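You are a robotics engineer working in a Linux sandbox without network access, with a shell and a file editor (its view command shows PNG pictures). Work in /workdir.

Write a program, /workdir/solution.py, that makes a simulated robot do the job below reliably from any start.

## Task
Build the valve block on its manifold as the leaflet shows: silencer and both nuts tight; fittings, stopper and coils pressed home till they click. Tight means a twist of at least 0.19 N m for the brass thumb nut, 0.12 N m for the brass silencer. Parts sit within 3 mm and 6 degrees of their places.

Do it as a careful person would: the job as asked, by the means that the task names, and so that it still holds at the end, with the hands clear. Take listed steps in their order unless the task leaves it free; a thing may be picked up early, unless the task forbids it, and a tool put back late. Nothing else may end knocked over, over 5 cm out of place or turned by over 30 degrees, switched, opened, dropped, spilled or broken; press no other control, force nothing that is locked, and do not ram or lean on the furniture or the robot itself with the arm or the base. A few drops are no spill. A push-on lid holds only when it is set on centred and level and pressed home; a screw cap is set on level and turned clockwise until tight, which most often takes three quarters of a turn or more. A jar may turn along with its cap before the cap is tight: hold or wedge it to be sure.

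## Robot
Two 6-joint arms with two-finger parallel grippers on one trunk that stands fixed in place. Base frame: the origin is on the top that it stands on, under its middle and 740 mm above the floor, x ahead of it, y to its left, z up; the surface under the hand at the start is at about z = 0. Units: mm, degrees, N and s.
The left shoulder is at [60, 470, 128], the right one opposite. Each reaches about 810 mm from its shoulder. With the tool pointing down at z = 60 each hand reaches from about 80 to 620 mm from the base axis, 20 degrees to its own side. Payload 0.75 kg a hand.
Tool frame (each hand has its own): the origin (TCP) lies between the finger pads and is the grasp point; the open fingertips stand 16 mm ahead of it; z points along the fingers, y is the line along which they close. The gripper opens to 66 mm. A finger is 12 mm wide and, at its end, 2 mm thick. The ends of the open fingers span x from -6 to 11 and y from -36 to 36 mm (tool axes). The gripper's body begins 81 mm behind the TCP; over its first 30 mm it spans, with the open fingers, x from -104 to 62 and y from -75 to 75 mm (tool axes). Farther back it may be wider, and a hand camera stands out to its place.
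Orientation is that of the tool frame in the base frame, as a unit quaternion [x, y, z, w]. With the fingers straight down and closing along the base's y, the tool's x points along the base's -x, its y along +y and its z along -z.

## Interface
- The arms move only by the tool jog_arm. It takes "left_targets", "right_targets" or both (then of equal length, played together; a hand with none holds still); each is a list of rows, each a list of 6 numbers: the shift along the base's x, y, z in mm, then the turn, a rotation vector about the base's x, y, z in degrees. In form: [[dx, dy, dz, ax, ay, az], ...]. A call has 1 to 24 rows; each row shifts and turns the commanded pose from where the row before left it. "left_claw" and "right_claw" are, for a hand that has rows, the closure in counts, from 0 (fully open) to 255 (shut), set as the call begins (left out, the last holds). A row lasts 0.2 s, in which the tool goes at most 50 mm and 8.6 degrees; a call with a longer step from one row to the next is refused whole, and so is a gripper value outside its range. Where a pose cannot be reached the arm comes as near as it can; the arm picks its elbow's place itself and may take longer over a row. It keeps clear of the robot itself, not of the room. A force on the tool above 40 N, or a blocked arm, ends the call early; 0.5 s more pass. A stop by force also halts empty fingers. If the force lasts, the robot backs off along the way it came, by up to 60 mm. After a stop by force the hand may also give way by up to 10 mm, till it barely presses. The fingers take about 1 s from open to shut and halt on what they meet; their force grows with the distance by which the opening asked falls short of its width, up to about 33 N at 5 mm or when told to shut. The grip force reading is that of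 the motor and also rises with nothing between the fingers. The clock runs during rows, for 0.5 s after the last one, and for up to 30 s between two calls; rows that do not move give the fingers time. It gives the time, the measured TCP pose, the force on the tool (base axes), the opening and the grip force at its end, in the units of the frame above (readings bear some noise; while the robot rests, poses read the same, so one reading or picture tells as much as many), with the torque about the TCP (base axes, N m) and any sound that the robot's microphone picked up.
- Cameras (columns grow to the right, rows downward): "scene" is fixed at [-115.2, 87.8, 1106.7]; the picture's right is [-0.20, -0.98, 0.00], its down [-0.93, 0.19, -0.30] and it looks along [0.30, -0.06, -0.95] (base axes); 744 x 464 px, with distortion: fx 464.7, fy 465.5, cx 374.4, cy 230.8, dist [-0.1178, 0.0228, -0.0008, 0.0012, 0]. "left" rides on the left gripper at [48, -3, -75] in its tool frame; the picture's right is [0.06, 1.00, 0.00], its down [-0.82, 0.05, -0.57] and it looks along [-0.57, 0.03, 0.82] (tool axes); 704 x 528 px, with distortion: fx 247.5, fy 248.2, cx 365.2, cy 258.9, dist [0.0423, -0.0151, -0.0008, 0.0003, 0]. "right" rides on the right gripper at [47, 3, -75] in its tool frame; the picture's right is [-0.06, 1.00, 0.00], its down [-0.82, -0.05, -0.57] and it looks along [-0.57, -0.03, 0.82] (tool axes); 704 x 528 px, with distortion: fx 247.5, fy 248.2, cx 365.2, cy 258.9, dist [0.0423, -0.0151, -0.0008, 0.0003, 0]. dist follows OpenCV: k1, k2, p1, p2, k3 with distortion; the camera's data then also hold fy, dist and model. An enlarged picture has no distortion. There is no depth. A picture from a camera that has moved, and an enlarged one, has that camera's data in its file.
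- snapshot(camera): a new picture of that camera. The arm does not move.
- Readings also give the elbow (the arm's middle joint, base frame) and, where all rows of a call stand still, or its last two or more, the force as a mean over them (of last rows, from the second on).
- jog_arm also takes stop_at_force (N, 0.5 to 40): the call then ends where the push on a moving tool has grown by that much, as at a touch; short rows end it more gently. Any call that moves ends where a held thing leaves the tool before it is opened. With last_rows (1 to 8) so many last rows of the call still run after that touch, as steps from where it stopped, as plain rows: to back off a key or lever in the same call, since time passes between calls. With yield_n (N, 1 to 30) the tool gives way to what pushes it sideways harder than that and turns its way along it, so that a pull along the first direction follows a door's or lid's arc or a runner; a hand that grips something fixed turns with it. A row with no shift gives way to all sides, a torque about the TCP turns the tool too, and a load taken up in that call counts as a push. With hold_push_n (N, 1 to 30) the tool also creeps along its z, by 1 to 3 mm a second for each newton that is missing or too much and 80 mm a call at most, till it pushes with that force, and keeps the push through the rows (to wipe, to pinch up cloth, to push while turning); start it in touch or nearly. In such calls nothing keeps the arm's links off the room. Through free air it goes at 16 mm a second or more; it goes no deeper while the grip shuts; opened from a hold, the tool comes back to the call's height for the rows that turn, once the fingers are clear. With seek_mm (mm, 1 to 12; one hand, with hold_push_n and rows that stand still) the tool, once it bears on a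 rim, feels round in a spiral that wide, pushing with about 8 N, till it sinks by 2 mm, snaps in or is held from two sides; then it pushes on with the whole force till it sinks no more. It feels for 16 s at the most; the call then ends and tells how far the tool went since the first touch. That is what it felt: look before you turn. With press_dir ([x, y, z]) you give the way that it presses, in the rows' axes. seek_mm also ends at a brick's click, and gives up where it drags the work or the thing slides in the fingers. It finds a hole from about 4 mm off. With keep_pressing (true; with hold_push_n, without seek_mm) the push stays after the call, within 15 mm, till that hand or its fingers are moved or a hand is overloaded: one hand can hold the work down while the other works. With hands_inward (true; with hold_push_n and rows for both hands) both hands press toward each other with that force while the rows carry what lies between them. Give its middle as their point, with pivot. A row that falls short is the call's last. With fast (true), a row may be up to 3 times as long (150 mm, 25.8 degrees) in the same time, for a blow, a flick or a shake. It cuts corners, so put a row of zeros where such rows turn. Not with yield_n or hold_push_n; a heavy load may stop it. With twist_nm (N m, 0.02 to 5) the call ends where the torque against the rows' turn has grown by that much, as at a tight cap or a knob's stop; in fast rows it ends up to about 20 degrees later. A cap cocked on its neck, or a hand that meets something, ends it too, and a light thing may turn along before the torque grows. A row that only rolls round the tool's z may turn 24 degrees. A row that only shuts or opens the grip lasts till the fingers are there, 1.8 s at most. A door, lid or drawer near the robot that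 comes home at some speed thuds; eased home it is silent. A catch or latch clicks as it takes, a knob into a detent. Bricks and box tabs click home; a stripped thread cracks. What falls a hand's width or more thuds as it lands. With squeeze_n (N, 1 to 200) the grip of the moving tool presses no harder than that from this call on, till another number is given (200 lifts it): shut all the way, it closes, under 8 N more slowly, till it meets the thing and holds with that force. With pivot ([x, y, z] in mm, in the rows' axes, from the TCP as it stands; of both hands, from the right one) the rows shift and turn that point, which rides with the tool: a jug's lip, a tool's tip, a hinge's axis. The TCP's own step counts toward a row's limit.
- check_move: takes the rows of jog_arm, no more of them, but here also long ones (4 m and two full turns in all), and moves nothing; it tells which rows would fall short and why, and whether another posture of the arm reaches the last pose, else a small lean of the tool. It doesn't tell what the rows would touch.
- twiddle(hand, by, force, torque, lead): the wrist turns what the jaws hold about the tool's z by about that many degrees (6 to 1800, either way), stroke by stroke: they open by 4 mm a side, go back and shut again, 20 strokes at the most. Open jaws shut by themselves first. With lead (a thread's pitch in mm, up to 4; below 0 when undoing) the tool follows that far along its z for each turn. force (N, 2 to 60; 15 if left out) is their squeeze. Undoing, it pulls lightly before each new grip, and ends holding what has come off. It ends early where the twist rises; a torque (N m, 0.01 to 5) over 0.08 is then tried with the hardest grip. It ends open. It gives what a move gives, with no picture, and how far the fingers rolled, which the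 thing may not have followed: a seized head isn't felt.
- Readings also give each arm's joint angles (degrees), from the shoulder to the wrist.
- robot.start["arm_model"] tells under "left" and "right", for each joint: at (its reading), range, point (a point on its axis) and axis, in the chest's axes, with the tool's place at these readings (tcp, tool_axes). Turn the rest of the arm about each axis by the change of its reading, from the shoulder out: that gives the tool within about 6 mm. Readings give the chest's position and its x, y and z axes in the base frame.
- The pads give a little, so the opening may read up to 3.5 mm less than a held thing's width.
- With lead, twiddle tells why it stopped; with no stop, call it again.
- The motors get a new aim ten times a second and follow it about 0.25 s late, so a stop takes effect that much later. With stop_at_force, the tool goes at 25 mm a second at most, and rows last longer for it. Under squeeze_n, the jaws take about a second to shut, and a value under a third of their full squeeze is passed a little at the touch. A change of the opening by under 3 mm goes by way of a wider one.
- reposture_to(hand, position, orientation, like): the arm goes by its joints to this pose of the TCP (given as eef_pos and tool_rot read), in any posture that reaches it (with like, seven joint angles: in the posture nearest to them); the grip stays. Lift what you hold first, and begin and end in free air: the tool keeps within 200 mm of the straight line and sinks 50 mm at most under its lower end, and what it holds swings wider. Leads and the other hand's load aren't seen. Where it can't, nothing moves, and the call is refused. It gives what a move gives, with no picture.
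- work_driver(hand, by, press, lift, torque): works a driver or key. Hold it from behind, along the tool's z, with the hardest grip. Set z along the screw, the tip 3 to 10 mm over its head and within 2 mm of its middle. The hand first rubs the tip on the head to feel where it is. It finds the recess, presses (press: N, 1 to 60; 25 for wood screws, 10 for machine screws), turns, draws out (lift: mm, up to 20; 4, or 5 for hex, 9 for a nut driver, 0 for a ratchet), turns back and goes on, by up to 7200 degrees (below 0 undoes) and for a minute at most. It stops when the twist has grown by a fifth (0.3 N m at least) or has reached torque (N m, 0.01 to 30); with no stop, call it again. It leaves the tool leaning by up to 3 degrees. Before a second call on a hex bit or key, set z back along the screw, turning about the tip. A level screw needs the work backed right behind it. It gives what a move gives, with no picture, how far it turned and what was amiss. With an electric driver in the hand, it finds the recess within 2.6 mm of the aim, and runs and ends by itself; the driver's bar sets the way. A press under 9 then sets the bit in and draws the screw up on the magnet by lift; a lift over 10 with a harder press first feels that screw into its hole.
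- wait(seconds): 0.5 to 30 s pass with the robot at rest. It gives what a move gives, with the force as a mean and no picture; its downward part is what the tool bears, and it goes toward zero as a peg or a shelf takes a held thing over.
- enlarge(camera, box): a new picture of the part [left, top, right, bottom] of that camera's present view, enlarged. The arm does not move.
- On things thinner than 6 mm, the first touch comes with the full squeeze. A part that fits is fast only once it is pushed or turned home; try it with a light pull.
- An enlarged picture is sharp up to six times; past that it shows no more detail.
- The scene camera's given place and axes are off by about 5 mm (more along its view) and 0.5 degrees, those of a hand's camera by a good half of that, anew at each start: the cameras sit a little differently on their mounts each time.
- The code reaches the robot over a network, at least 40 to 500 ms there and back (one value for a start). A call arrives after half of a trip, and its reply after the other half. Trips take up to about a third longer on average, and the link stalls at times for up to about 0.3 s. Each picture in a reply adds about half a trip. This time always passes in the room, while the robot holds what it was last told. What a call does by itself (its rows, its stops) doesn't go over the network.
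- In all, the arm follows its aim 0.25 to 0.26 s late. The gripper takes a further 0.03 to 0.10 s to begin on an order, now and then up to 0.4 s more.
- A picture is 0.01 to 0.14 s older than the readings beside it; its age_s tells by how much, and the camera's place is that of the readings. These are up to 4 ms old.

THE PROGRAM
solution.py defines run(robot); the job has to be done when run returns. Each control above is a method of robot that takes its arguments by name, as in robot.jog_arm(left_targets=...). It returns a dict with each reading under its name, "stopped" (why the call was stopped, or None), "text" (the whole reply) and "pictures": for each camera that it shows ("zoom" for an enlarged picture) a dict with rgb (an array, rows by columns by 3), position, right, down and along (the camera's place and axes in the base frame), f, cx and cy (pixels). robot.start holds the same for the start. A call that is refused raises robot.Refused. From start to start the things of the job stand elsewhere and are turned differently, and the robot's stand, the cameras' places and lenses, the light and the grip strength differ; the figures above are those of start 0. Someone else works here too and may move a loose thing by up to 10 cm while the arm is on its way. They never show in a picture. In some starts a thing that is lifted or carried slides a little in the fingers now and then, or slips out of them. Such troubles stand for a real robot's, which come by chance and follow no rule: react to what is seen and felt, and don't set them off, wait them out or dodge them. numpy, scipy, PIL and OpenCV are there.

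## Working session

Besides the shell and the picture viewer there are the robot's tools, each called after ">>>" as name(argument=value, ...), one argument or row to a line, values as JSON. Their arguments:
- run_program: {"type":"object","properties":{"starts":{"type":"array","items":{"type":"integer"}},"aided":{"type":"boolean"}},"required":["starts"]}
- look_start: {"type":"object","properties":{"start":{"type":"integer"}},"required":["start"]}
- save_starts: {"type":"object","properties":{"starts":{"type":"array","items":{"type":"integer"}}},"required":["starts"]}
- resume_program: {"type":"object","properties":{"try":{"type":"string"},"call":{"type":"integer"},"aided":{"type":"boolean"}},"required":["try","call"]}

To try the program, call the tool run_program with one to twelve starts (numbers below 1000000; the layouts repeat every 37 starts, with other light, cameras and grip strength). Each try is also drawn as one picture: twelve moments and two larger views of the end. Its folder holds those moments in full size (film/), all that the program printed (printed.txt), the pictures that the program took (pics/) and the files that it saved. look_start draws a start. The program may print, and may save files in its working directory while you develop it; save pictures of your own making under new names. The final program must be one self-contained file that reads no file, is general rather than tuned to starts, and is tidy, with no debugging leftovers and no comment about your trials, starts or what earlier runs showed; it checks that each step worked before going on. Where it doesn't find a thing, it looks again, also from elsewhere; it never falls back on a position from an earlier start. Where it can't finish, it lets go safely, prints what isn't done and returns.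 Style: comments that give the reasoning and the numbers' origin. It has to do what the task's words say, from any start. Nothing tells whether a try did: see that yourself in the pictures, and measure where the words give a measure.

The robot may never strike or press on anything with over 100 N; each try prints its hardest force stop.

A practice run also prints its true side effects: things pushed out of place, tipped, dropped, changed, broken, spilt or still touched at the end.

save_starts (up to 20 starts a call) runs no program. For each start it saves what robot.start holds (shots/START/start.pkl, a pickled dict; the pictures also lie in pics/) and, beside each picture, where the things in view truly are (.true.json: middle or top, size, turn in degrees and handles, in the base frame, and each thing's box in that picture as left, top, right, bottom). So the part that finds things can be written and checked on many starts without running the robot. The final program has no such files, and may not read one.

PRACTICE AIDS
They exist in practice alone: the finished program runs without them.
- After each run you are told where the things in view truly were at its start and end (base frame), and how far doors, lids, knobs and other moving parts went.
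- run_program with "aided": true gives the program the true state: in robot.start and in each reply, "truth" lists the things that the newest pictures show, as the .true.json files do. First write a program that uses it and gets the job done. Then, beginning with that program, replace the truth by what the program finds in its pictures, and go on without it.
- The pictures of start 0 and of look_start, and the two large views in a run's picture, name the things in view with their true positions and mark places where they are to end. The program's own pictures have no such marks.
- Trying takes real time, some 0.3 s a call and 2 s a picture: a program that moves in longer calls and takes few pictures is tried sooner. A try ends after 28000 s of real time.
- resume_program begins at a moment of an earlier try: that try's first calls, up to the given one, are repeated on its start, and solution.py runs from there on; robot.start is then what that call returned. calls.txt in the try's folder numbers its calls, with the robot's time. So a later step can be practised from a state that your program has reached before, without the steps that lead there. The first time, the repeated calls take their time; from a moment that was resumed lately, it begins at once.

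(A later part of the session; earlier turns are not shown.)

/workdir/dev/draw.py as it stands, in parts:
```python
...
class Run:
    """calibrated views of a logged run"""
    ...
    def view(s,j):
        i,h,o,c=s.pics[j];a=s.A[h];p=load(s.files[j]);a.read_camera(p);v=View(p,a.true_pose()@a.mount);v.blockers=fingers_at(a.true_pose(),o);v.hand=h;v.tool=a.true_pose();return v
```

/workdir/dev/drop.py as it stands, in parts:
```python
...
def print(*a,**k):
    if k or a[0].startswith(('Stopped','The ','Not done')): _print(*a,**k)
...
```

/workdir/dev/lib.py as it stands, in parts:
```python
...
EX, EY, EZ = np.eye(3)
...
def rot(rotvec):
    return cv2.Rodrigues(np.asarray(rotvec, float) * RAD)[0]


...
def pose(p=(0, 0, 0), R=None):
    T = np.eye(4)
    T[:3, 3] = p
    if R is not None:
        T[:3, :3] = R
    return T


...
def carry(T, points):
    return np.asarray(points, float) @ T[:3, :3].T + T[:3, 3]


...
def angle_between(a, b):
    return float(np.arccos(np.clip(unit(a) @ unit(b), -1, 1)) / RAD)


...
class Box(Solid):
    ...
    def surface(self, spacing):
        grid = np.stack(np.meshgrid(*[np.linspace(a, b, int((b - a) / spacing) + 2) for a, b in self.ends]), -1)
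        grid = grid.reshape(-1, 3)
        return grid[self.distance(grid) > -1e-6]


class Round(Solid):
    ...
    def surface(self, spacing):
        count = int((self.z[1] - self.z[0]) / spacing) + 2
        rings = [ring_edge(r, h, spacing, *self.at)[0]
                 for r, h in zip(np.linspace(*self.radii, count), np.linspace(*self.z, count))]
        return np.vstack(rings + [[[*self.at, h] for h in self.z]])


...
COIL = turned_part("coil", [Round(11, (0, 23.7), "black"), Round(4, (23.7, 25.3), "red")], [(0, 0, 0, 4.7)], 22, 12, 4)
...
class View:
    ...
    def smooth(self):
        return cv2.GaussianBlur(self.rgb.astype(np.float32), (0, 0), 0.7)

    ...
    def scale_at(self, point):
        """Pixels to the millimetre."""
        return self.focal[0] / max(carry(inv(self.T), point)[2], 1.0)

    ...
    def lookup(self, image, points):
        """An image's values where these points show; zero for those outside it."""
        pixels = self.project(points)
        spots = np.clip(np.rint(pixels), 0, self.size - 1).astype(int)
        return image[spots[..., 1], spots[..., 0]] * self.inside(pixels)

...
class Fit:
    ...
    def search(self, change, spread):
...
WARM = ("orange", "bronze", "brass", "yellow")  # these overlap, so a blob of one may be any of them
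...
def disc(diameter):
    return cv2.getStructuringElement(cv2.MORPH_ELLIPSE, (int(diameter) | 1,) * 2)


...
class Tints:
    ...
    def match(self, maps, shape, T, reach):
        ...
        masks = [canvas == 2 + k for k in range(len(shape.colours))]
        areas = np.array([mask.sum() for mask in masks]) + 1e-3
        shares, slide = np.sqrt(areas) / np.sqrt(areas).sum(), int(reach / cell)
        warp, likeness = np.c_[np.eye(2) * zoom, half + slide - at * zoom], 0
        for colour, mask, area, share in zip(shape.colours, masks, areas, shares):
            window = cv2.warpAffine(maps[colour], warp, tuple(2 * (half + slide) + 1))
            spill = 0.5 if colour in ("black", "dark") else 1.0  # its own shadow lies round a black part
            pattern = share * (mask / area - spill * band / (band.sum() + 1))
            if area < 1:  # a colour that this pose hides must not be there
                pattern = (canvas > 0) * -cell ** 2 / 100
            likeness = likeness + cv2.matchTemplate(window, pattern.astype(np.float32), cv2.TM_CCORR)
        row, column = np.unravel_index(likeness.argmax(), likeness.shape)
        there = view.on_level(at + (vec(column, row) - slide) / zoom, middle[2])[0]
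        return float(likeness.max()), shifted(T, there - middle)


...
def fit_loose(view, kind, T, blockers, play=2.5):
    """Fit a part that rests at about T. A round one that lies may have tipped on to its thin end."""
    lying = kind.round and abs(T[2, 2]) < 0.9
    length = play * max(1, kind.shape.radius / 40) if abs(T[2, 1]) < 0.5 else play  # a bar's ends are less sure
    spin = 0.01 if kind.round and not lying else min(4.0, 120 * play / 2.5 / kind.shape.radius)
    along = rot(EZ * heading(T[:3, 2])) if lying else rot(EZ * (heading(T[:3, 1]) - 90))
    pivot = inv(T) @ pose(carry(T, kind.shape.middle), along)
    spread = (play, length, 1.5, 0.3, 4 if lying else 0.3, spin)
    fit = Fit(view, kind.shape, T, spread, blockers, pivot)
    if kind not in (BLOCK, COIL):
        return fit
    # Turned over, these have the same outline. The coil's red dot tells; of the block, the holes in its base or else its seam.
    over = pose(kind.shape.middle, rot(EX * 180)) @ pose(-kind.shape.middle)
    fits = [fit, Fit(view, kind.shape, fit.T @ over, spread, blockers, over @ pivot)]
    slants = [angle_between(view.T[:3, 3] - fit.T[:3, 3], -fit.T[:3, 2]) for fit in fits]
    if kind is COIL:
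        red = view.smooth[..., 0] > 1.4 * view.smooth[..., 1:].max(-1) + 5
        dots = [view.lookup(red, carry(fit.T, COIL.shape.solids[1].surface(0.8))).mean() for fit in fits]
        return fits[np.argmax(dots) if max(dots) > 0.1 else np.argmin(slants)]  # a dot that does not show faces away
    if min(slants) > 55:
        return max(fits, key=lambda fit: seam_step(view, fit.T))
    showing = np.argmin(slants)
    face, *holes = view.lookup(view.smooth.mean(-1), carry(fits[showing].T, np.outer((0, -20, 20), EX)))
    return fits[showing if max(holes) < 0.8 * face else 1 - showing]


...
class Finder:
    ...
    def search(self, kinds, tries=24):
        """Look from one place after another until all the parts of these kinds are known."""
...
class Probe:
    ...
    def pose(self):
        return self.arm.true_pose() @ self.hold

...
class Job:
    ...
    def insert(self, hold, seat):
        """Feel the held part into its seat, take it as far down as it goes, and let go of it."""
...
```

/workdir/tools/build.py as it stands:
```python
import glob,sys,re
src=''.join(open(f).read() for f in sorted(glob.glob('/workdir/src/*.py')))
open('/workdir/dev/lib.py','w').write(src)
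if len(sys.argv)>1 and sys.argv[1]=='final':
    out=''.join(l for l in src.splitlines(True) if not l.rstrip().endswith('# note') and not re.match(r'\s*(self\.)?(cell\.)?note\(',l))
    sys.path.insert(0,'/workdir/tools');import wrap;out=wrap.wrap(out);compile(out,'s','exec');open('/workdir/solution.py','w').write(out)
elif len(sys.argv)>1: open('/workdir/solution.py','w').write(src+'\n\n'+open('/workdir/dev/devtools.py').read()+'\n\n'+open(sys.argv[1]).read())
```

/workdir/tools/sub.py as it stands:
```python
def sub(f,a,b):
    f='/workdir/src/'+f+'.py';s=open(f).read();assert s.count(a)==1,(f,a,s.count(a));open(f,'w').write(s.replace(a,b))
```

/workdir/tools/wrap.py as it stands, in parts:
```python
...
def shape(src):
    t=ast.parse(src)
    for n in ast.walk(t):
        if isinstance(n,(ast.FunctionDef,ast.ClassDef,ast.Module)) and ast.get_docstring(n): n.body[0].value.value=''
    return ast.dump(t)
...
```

View /tmp/m.png

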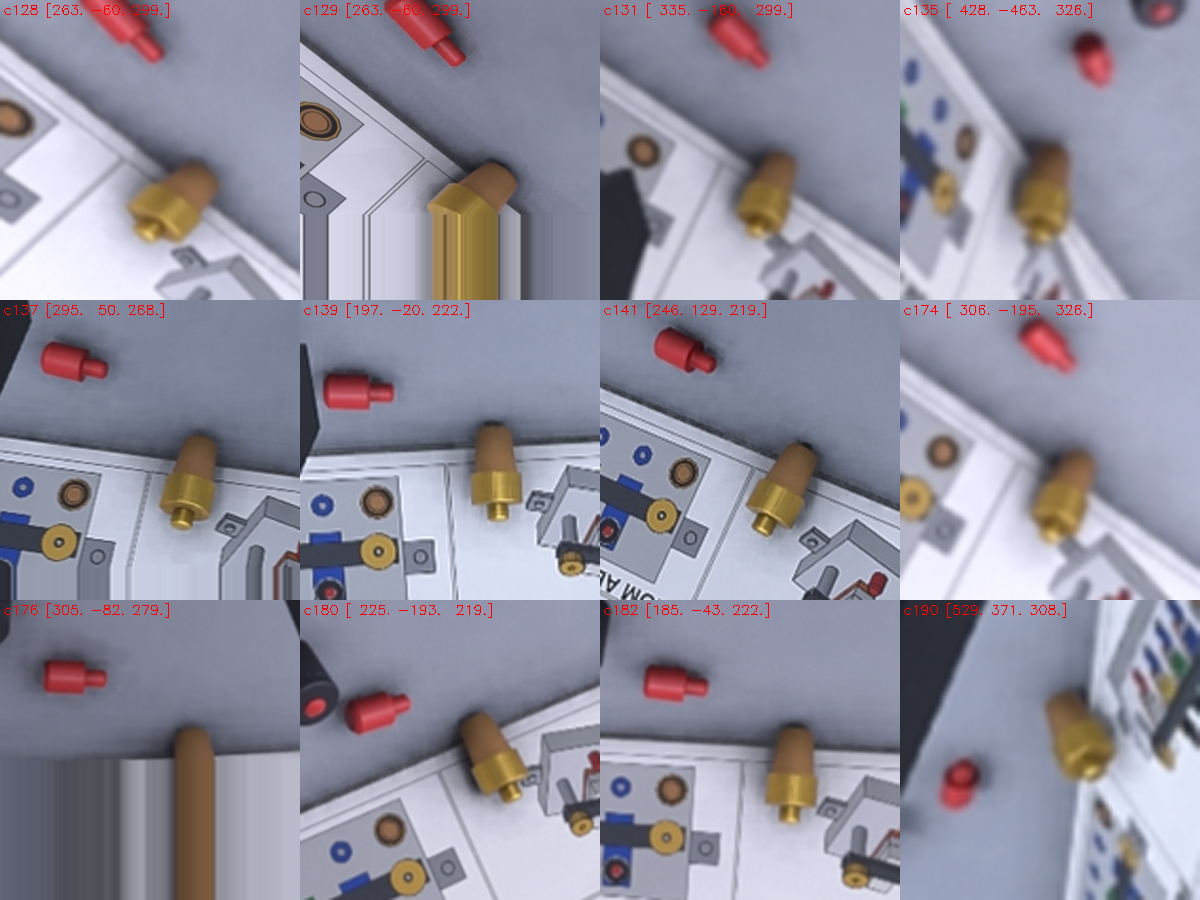

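```bash
cd /workdir && python3 - <<'E'
import sys;sys.path.insert(0,'/workdir/tools')
from sub import sub
sub('f_find','''            if area < 1:  # a colour that this pose hides must not be there
''','''            if area < 1 and colour not in WARM:  # a colour that this pose hides must not be there
''')
sub('f_find','''    spread = (play, length, 1.5, 0.3, 4 if lying else 0.3, spin)
''','''    spread = (play, length, 1.5, 0.3, 4 if lying and kind is not COIL else 0.3, spin)
''')
sub('f_find','''        red = view.smooth[..., 0] > 1.4 * view.smooth[..., 1:].max(-1) + 5
        dots = [view.lookup(red, carry(fit.T, COIL.shape.solids[1].surface(0.8))).mean() for fit in fits]
''','''        red = (view.smooth[..., 0] > 1.3 * view.smooth[..., 1:].max(-1) + 5).astype(np.uint8)
        red = cv2.dilate(red, disc(4 * view.scale_at(T[:3, 3])))  # from the side the dot is a sliver
        dots = [view.lookup(red, carry(fit.T, COIL.shape.solids[1].surface(0.8))).mean() for fit in fits]
''')
E
python3 tools/build.py; cd dev; cat > coil1.py <<'E'
from draw import *
import re,sys
out=[]
for f in sorted(glob.glob('/workdir/runs/04[0-7]_*/notes.txt')+glob.glob('/workdir/runs/039_*/notes.txt')):
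    name=f.split('/')[3];R=None
    if name[:3] in('043','044','045','046'): continue
    for l in open(f):
        m=re.search(r'^c(\d+).*pinpoint coil (-?[\d.]+) (-?[\d.]+) @\((\S+) (\S+) (\S+) h(\S+) t(\S+)\)',l)
        if not m: continue
        R=R or Run(name);c=int(m[1]);x,y,z,h,t=map(float,m.groups()[3:])
        j=max(j for j,p in enumerate(R.pics) if p[0]<=c);v=R.view(j)
        T=pose((x,y,z),rot(EZ*h)@rot(EY*(90 if 80<t<100 else t))) if t>30 else pose((x,y,z))
        fit=fit_loose(v,COIL,T,[])
        red = (v.smooth[..., 0] > 1.3 * v.smooth[..., 1:].max(-1) + 5).astype(np.uint8);red=cv2.dilate(red,disc(4*v.scale_at(T[:3,3])))
        over = pose(COIL.shape.middle, rot(EX * 180)) @ pose(-COIL.shape.middle)
        dot,other=[v.lookup(red, carry(W, COIL.shape.solids[1].surface(0.8))).mean() for W in (fit.T,fit.T@over)]
        flip=angle_between(fit.T[:3,2],T[:3,2])>90
        if t<30 and not flip: out.append((dot,other))
        else: print(name,c,'t%.0f'%t,'was',m[2],'now %.2f'%fit.support,'dot %.2f %.2f'%(dot,other),'slant %.0f'%angle_between(v.T[:3,3]-fit.T[:3,3],-fit.T[:3,2]),'FLIPPED' if flip else '')
out=np.array(out);print(len(out),out.min(0),out.max(0),(out[:,0]-out[:,1]).min())
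E
python3 coil1.py
```

```text
042_start320 814 t0 was 0.75 now 0.95 dot 0.00 0.00 slant 22 FLIPPED
042_start320 945 t0 was 0.75 now 0.95 dot 0.00 0.00 slant 22 FLIPPED
042_start320 1071 t0 was 0.77 now 0.93 dot 0.00 0.00 slant 22 FLIPPED
042_start320 1236 t0 was 0.73 now 0.94 dot 0.00 0.00 slant 21 FLIPPED
042_start320 1371 t0 was 0.76 now 0.93 dot 0.00 0.00 slant 21 FLIPPED
042_start320 1496 t0 was 0.75 now 0.94 dot 0.00 0.00 slant 21 FLIPPED
042_start321 1058 t91 was 0.57 now 0.61 dot 1.00 0.00 slant 100 
042_start321 1083 t90 was 0.81 now 0.80 dot 1.00 0.00 slant 150 
042_start321 1123 t90 was 0.57 now 0.78 dot 0.00 0.00 slant 75 FLIPPED
042_start321 1142 t90 was 0.75 now 0.90 dot 0.00 0.00 slant 36 FLIPPED
042_start321 1161 t0 was 0.75 now 0.93 dot 0.00 0.00 slant 22 FLIPPED
042_start321 1312 t0 was 0.67 now 0.81 dot 0.00 0.00 slant 22 FLIPPED
042_start321 1480 t0 was 0.64 now 0.81 dot 0.00 0.00 slant 21 FLIPPED
042_start321 1637 t0 was 0.67 now 0.82 dot 0.00 0.00 slant 21 FLIPPED
042_start321 1750 t0 was 0.67 now 0.82 dot 0.00 0.00 slant 21 FLIPPED
042_start323 875 t90 was 0.81 now 0.81 dot 1.00 0.00 slant 150 
042_start323 883 t92 was 0.76 now 0.81 dot 1.00 0.00 slant 149 
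042_start324 963 t90 was 0.80 now 0.79 dot 1.00 0.00 slant 149 
042_start324 1020 t0 was 0.68 now 0.86 dot 0.00 0.00 slant 64 FLIPPED
042_start324 1026 t0 was 0.63 now 0.78 dot 0.00 0.00 slant 21 FLIPPED
042_start324 1161 t86 was 0.73 now 0.66 dot 0.82 0.00 slant 95 
042_start324 1188 t89 was 0.74 now 0.74 dot 1.00 0.00 slant 104 
042_start325 946 t92 was 0.75 now 0.69 dot 1.00 0.00 slant 144 
042_start325 952 t92 was 0.73 now 0.72 dot 1.00 0.00 slant 143 
042_start326 966 t91 was 0.72 now 0.83 dot 0.13 0.00 slant 89 FLIPPED
042_start326 1065 t91 was 0.69 now 0.80 dot 0.00 0.00 slant 36 FLIPPED
042_start326 1177 t84 was 0.62 now 0.72 dot 0.00 0.00 slant 45 FLIPPED
042_start326 1460 t45 was 0.14 now 0.20 dot 0.00 0.00 slant 48 FLIPPED
042_start326 1476 t90 was 0.66 now 0.74 dot 0.00 0.00 slant 45 FLIPPED
042_start326 1534 t58 was 0.20 now 0.23 dot 0.00 0.00 slant 59 FLIPPED
042_start326 1722 t90 was 0.29 now 0.30 dot 0.00 0.00 slant 93 
042_start327 1071 t93 was 0.65 now 0.53 dot 1.00 0.00 slant 103 
042_start327 1123 t0 was 0.67 now 0.86 dot 0.00 0.00 slant 62 FLIPPED
042_start327 1131 t0 was 0.66 now 0.73 dot 0.00 0.00 slant 20 FLIPPED
042_start327 1285 t0 was 0.72 now 0.91 dot 0.00 0.00 slant 22 FLIPPED
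042_start327 1446 t0 was 0.73 now 0.91 dot 0.00 0.00 slant 20 FLIPPED
042_start327 1597 t0 was 0.75 now 0.93 dot 0.00 0.00 slant 21 FLIPPED
042_start327 1751 t0 was 0.74 now 0.93 dot 0.00 0.00 slant 21 FLIPPED
042_start327 1910 t0 was 0.74 now 0.93 dot 0.00 0.00 slant 21 FLIPPED
047_start321 886 t92 was 0.69 now 0.65 dot 0.96 0.00 slant 101 
047_start321 892 t92 was 0.65 now 0.64 dot 0.98 0.00 slant 101 
047_start321 902 t89 was 0.89 now 0.89 dot 0.00 0.00 slant 35 
047_start321 909 t94 was 0.64 now 0.63 dot 1.00 0.00 slant 103 
047_start321 915 t87 was 0.63 now 0.62 dot 0.98 0.00 slant 102 FLIPPED
047_start321 926 t89 was 0.90 now 0.89 dot 0.00 0.00 slant 36 
047_start321 933 t93 was 0.66 now 0.61 dot 1.00 0.00 slant 103 
047_start327 1039 t90 was 0.75 now 0.75 dot 1.00 0.00 slant 150 
047_start327 1082 t180 was 0.93 now 0.93 dot 0.00 0.00 slant 9 
047_start327 1103 t92 was 0.68 now 0.66 dot 1.00 0.00 slant 143 
047_start327 1109 t92 was 0.69 now 0.68 dot 1.00 0.00 slant 142 
047_start329 1268 t88 was 0.49 now 0.47 dot 1.00 0.00 slant 115 
047_start329 1306 t91 was 0.79 now 0.82 dot 1.00 0.00 slant 151 
147 [1. 0.] [1.   0.46] 0.5396825396825398
```

```bash
cd /workdir && python3 tools/build.py final && python3 tools/unused.py; wc solution.py; cat tools/build.py
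```

```text
arg edges eye
arg edges spacing
  2846  19016 149829 solution.py
import glob,sys,re
src=''.join(open(f).read() for f in sorted(glob.glob('/workdir/src/*.py')))
open('/workdir/dev/lib.py','w').write(src)
if len(sys.argv)>1 and sys.argv[1]=='final':
    out=''.join(l for l in src.splitlines(True) if not l.rstrip().endswith('# note') and not re.match(r'\s*(self\.)?(cell\.)?note\(',l))
    sys.path.insert(0,'/workdir/tools');import wrap;out=wrap.wrap(out);compile(out,'s','exec');open('/workdir/solution.py','w').write(out)
elif len(sys.argv)>1: open('/workdir/solution.py','w').write(src+'\n\n'+open('/workdir/dev/devtools.py').read()+'\n\n'+open(sys.argv[1]).read())
```

```bash
cd /workdir && sed -n 1,330p solution.py
```

```text
"""Builds the valve block on its manifold.

1. Each hand's camera looks at the manifold from several sides. That gives the manifold's place and
   the errors of the joints' readings and of the cameras' mounts (Cell.calibrate).
2. The hands' cameras search the table, and know the parts by their colours and edges (Finder).
3. For each seat, in the leaflet's order, a hand and a grasp are chosen that suit both the part and
   the seat. Where none does, the part is first set down at a better spot (Planner).
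4. The part is measured again in the fingers, felt into its seat (Probe), and pressed till it clicks
   or screwed down till the fingers slip (Wrench). A last look must show it at its full depth.

A step that fails raises Trouble. The hand then puts down what it holds, and the seat is begun anew
from what the cameras show; so a part that was moved, has slid or has fallen is found and taken again.
"""

import collections
import functools
import itertools
import re

import cv2
import numpy as np
from scipy.ndimage import maximum_filter1d
from scipy.optimize import least_squares
from scipy.spatial import ConvexHull, cKDTree
from scipy.spatial.transform import Rotation

# ----------------------------------------------------------------------------------------------
# Geometry. Lengths are mm, angles degrees; a pose is a 4x4 matrix.
# ----------------------------------------------------------------------------------------------

RAD = np.pi / 180
EX, EY, EZ = np.eye(3)
DOWN = np.diag([-1.0, 1.0, -1.0])  # the tool pointing straight down, closing along the base's y


class Trouble(Exception):
    """A step did not work; the message says what was seen or felt."""


class Dropped(Trouble):
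    """The fingers have shut on nothing."""


class Changed(Trouble):
    """Things are not where the plan took them to be."""


class Missing(Trouble):
    """A part is nowhere to be seen."""


def vec(*values):
    return np.array(values, float)


def norm(v):
    return float(np.linalg.norm(v))


def unit(v):
    return v / np.maximum(np.linalg.norm(v, axis=-1, keepdims=True), 1e-9)


def rot(rotvec):
    return cv2.Rodrigues(np.asarray(rotvec, float) * RAD)[0]


def turn_of(R):
    return cv2.Rodrigues(np.ascontiguousarray(R[:3, :3]))[0].ravel() / RAD


def quat_matrix(q):
    x, y, z, w = unit(np.asarray(q, float))
    K = np.array([[0, -z, y], [z, 0, -x], [-y, x, 0]])
    return np.eye(3) + 2 * w * K + 2 * K @ K


def pose(p=(0, 0, 0), R=None):
    T = np.eye(4)
    T[:3, 3] = p
    if R is not None:
        T[:3, :3] = R
    return T


def inv(T):
    return pose(-T[:3, :3].T @ T[:3, 3], T[:3, :3].T)


def carry(T, points):
    return np.asarray(points, float) @ T[:3, :3].T + T[:3, 3]


def shifted(T, shift):
    return pose(T[:3, 3] + shift, T[:3, :3])


def altered(T, change):
    """T after a shift and a turn about its own origin, both given along its own axes."""
    return T @ pose(change[:3], rot(change[3:]))


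def change_between(A, B):
    """The change for which altered(A, change) is B."""
    D = inv(A) @ B
    return np.r_[D[:3, 3], turn_of(D)]


def step_between(A, B):
    """The shift and turn from A to B along the outer frame's axes, as in a row of jog_arm."""
    return np.r_[B[:3, 3] - A[:3, 3], turn_of(B[:3, :3] @ A[:3, :3].T)]


def angle_between(a, b):
    return float(np.arccos(np.clip(unit(a) @ unit(b), -1, 1)) / RAD)


def tilt_of(T):
    return angle_between(T[:3, 2], EZ)


def swing(a, b):
    """The smallest rotation that takes direction a to direction b."""
    return rot(unit(np.cross(a, b)) * angle_between(a, b))


def heading(v):
    return float(np.arctan2(v[1], v[0]) / RAD)


def wrap(angle):
    return (angle + 180) % 360 - 180


def around(point, radius):
    """The corners of a flat box about a point."""
    return point + np.array(list(itertools.product((-1, 1), (-1, 1), (-0.3, 0.3)))) * radius


# ----------------------------------------------------------------------------------------------
# The arms
# ----------------------------------------------------------------------------------------------

# The joints are waist, shoulder, elbow, forearm roll, wrist pitch and wrist roll. Each acts as a
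# spring with dry friction. These figures were measured by comparing commands with readings.
STICK = vec(0.27, 0.54, 0.43, 0.17, 0.14, 0.29)  # degrees by which a moving joint trails
SOFTNESS = vec(0.3, 0.24, 0.29, 1.5, 1.5, 2.0)  # degrees a joint yields per N m
SAG = vec(0.75, 0.53, 0.57) / 300  # degrees per mm of level upper arm / forearm / forearm (elbow)
OPEN = 66.0  # the gripper's full opening
TIP = 16.0  # the fingertips stand this far ahead of the TCP


class Chain:
    """Kinematics of an arm with a spherical wrist. Each link lies along its own x axis."""

    AXES = (2, 1, 1, 0, 1, 0)
    TOOL = np.array([[0.0, 0, 1], [0, 1, 0], [-1, 0, 0]])

    def __init__(self, start, hand):
        model = start["arm_model"][hand]
        chest = pose(start["chest position"], np.transpose(start["chest axes"]))
        real = [0, 1, 3, 4, 5, 6]  # the model's third joint is a dummy
        points = carry(chest, model["point"])[real]
        axes = (np.array(model["axis"]) @ chest[:3, :3].T)[real]
        self.first = chest @ pose(model["tcp"], rot(turn_of(np.transpose(model["tool_axes"]))))
        self.shoulder = points[1]
        self.upper, self.fore = norm(points[2] - points[1]), norm(points[4] - points[2])
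        self.palm = norm(self.first[:3, 3] - points[4])
        self.start = self.solve(self.first)
        self.sign = np.sign((self.forward(self.start)[2] * axes).sum(1))
        self.real, self.at = real, np.array(model["at"])[real]
        ends = self.start[:, None] + self.sign[:, None] * (np.array(model["range"])[real] - self.at[:, None])
        self.low, self.high = ends.min(1), ends.max(1)

    def from_readings(self, angles):
        return self.start + self.sign * (np.array(angles)[self.real] - self.at)

    def forward(self, q):
        """The tool's pose, and a point on each joint's axis and that axis."""
        R, p, points, axes = np.eye(3), self.shoulder, [], []
        for axis, angle, length in zip(self.AXES, q, (0, self.upper, self.fore, 0, 0, self.palm)):
            points.append(p)
            axes.append(R[:, axis])
            R = R @ rot(np.eye(3)[axis] * angle)
            p = p + R[:, 0] * length
        return pose(p, R @ self.TOOL), np.array(points), np.array(axes)

    def jacobian(self, q, point=None):
        """Shift (mm) of a point that rides with the tool, and the tool's turn, per joint degree."""
        T, points, axes = self.forward(q)
        point = T[:3, 3] if point is None else point
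        return np.vstack([np.cross(axes, point - points).T * RAD, axes.T])

    def solve(self, T):
        """The elbow-up joint angles for a tool pose or an array of them; NaN beyond the arm's length."""
        upper, fore = self.upper, self.fore
        wrist = T[..., :3, 3] - self.palm * T[..., :3, 2] - self.shoulder
        span = np.linalg.norm(wrist, axis=-1)
        span = np.where((abs(upper - fore) + 1 < span) & (span < upper + fore), span, np.nan)
        waist = np.arctan2(wrist[..., 1], wrist[..., 0])
        rise = np.arcsin(wrist[..., 2] / span)
        shoulder = -rise - np.arccos((upper ** 2 + span ** 2 - fore ** 2) / (2 * upper * span))
        elbow = np.arccos((span ** 2 - upper ** 2 - fore ** 2) / (2 * upper * fore))
        cw, sw, cp, sp = np.cos(waist), np.sin(waist), np.cos(shoulder + elbow), np.sin(shoulder + elbow)
        forearm = np.stack([cw * cp, sw * cp, -sp, -sw, cw, 0 * sp, cw * sp, sw * sp, cp], -1)
        W = forearm.reshape(*span.shape, 3, 3) @ T[..., :3, :3] @ self.TOOL.T  # what the wrist must turn
        return np.stack([waist, shoulder, elbow, np.arctan2(W[..., 1, 0], -W[..., 2, 0]),
                         np.arccos(np.clip(W[..., 0, 0], -1, 1)), np.arctan2(W[..., 0, 1], W[..., 0, 2])], -1) / RAD

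    def droop(self, q):
        """What gravity does to shoulder and elbow: it grows with the links' level lengths."""
        upper, fore = self.upper * np.cos(q[1] * RAD), self.fore * np.cos((q[1] + q[2]) * RAD)
        return vec(0, SAG[0] * upper + SAG[1] * fore, SAG[2] * fore, 0, 0, 0)


class Arm:
    """One arm, moved by its joints so that friction, sag and the motors' offsets are made up for.

    q is what the motors read; aim is what they are told. The true pose is that of q + offset.
    """

    def __init__(self, robot, hand):
        self.robot, self.hand = robot, hand
        self.side = 1 if hand == "left" else -1
        self.chain = Chain(robot.start, hand)
        self.offset = np.zeros(6)
        self.given_mount = inv(self.chain.first) @ camera_pose(robot.start["pictures"][hand])
        self.mount = self.given_mount.copy()
        self.q = self.chain.start.copy()
        self.aim = self.q - self.chain.droop(self.q)
        self.unsure = 2.5  # mm by which the controller's own aim may differ from that
        self.reply = robot.start
        self.opening = OPEN
        self.claw = 0
        self.why = ""  # the reason for the last stop
        self.sounds = ""
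        self.held, self.hold, self.width = None, None, None  # the part in the fingers, its pose in the tool, its width

    # What the readings say

    def true_pose(self, q=None, offset=None):
        q = self.q if q is None else q
        offset = self.offset if offset is None else offset
        return self.chain.forward(q + offset)[0]

    def joints_for(self, T):
        """The readings at which the tool is truly at T."""
        return self.chain.solve(T) - self.offset

    def margin(self, q):
        """Degrees to the nearest joint limit; a nearly straight elbow or wrist counts as one."""
        low = np.maximum(self.chain.low, (-360, -360, 14, -360, 12, -360))
        return np.nan_to_num(np.minimum(q - low, self.chain.high - q).min(-1), nan=-1.0)

    def read(self, reply):
        """Blend joint angles and tool pose, each rounded in its own way, into one reading."""
        self.reply = reply
        q = self.chain.from_readings(reply[self.hand + "_joint angles"])
        told = pose(reply[self.hand + "_eef_pos"], quat_matrix(reply[self.hand + "_tool_rot"]))
        weight = 1 / vec(0.06, 0.06, 0.06, 0.04, 0.04, 0.04)
        A = np.vstack([self.chain.jacobian(q) * weight[:, None], np.eye(6) / 0.03])
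        b = np.r_[step_between(self.chain.forward(q)[0], told) * weight, np.zeros(6)]
        self.q = q + np.linalg.lstsq(A, b, rcond=None)[0]
        self.opening = reply[self.hand + "_opening"]
        self.sounds += reply.get("heard", "")
        self.force = np.array(reply[self.hand + "_wrist_force"])
        self.torque = np.array(reply[self.hand + "_ft_torque"])

    def read_camera(self, picture):
        """A picture tells where the arm has crept to since the last reading."""
        self.q = self.chain.solve(camera_pose(picture) @ inv(self.given_mount))

    def load(self, tool):
        """The solids that the hand holds, as (solid, pose), with the tool at the given pose."""
        return [(solid, tool @ self.hold) for solid in self.held.shape.solids] if self.held else []

    def bodies(self):
        """The upper arm, the forearm and the hand, as (solid, pose)."""
        T, points, _ = self.chain.forward(self.q + self.offset)
        links = [(LINK, pose(a, swing(EZ, b - a))) for a, b in (points[1:3], points[2:5:2])]
        return links + fingers_at(T, self.opening) + [(box, T) for box in HAND_BODY]

    def toward_body(self, tool):
        """The way to the mast or the arm's base, where a hand at this pose could meet one of them; else zero."""
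        for axis, reach in ((np.zeros(3), 175), (self.chain.shoulder, 245)):
            way = (axis - tool[:3, 3]) * (1, 1, 0)
            if norm(way) < reach:
                return unit(way)
        return np.zeros(3)

    def find_aim(self):
        """After a call that moved the aim by itself, get it back from the motors' torques."""
        _, points, axes = self.chain.forward(self.q)
        torques = np.r_[np.cross(axes, points[4] - points)[:3] @ self.force / 1000, axes[3:] @ self.torque]
        self.aim, self.unsure = self.q - self.chain.droop(self.q) - SOFTNESS * torques, 6.0

    def correct_aim(self, errors, slid):
        """Joints that slid a good way end where they were led, give or take 0.35 degrees; the rest is the aim's error.

        The controller adds up steps of the tool, so that error is a pose and not a set of joint angles.
        """
        doubt = np.linalg.inv(self.chain.jacobian(self.aim)) * self.unsure * vec(1, 1, 1, 0.1, 0.1, 0.1)
        share = np.linalg.solve(doubt[slid].T @ doubt[slid] + 0.35 ** 2 * np.eye(6),
                                doubt[slid].T @ np.clip(errors[slid], -1.5, 1.5))
        self.aim, self.unsure = self.aim + doubt @ share, max(1.0, 0.8 * self.unsure)

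    # Motion

    def rest_aim(self, q):
        """The aim under which the joints bear no friction at q, and so do not creep."""
        return q - self.chain.droop(q)

    def push_aim(self, q, force, point=None):
        """The extra aim that makes the tool exert this force at a point, and no torque there."""
        return SOFTNESS * (self.chain.jacobian(q, point)[:3].T @ force) / RAD / 1000

    def play(self, rows):
        """One call of jog_arm; tells whether it ran to its end."""
        self.read(self.robot.jog_arm(**{self.hand + "_targets": [[round(float(v), 3) for v in row] for row in rows],
                                        self.hand + "_claw": self.claw}))
        done = not self.reply["stopped"] and "out of reach" not in self.reply["text"]
        if not done:
            self.why = self.reply["stopped"] or "the pose is out of its reach"
            self.read(self.robot.wait(seconds=1.0))  # time for emptied fingers to shut
            self.find_aim()
        if self.held and self.opening < 4:
            raise Dropped("the %s slipped out of the fingers" % self.held.name)
        return done

    def send(self, aims):
```

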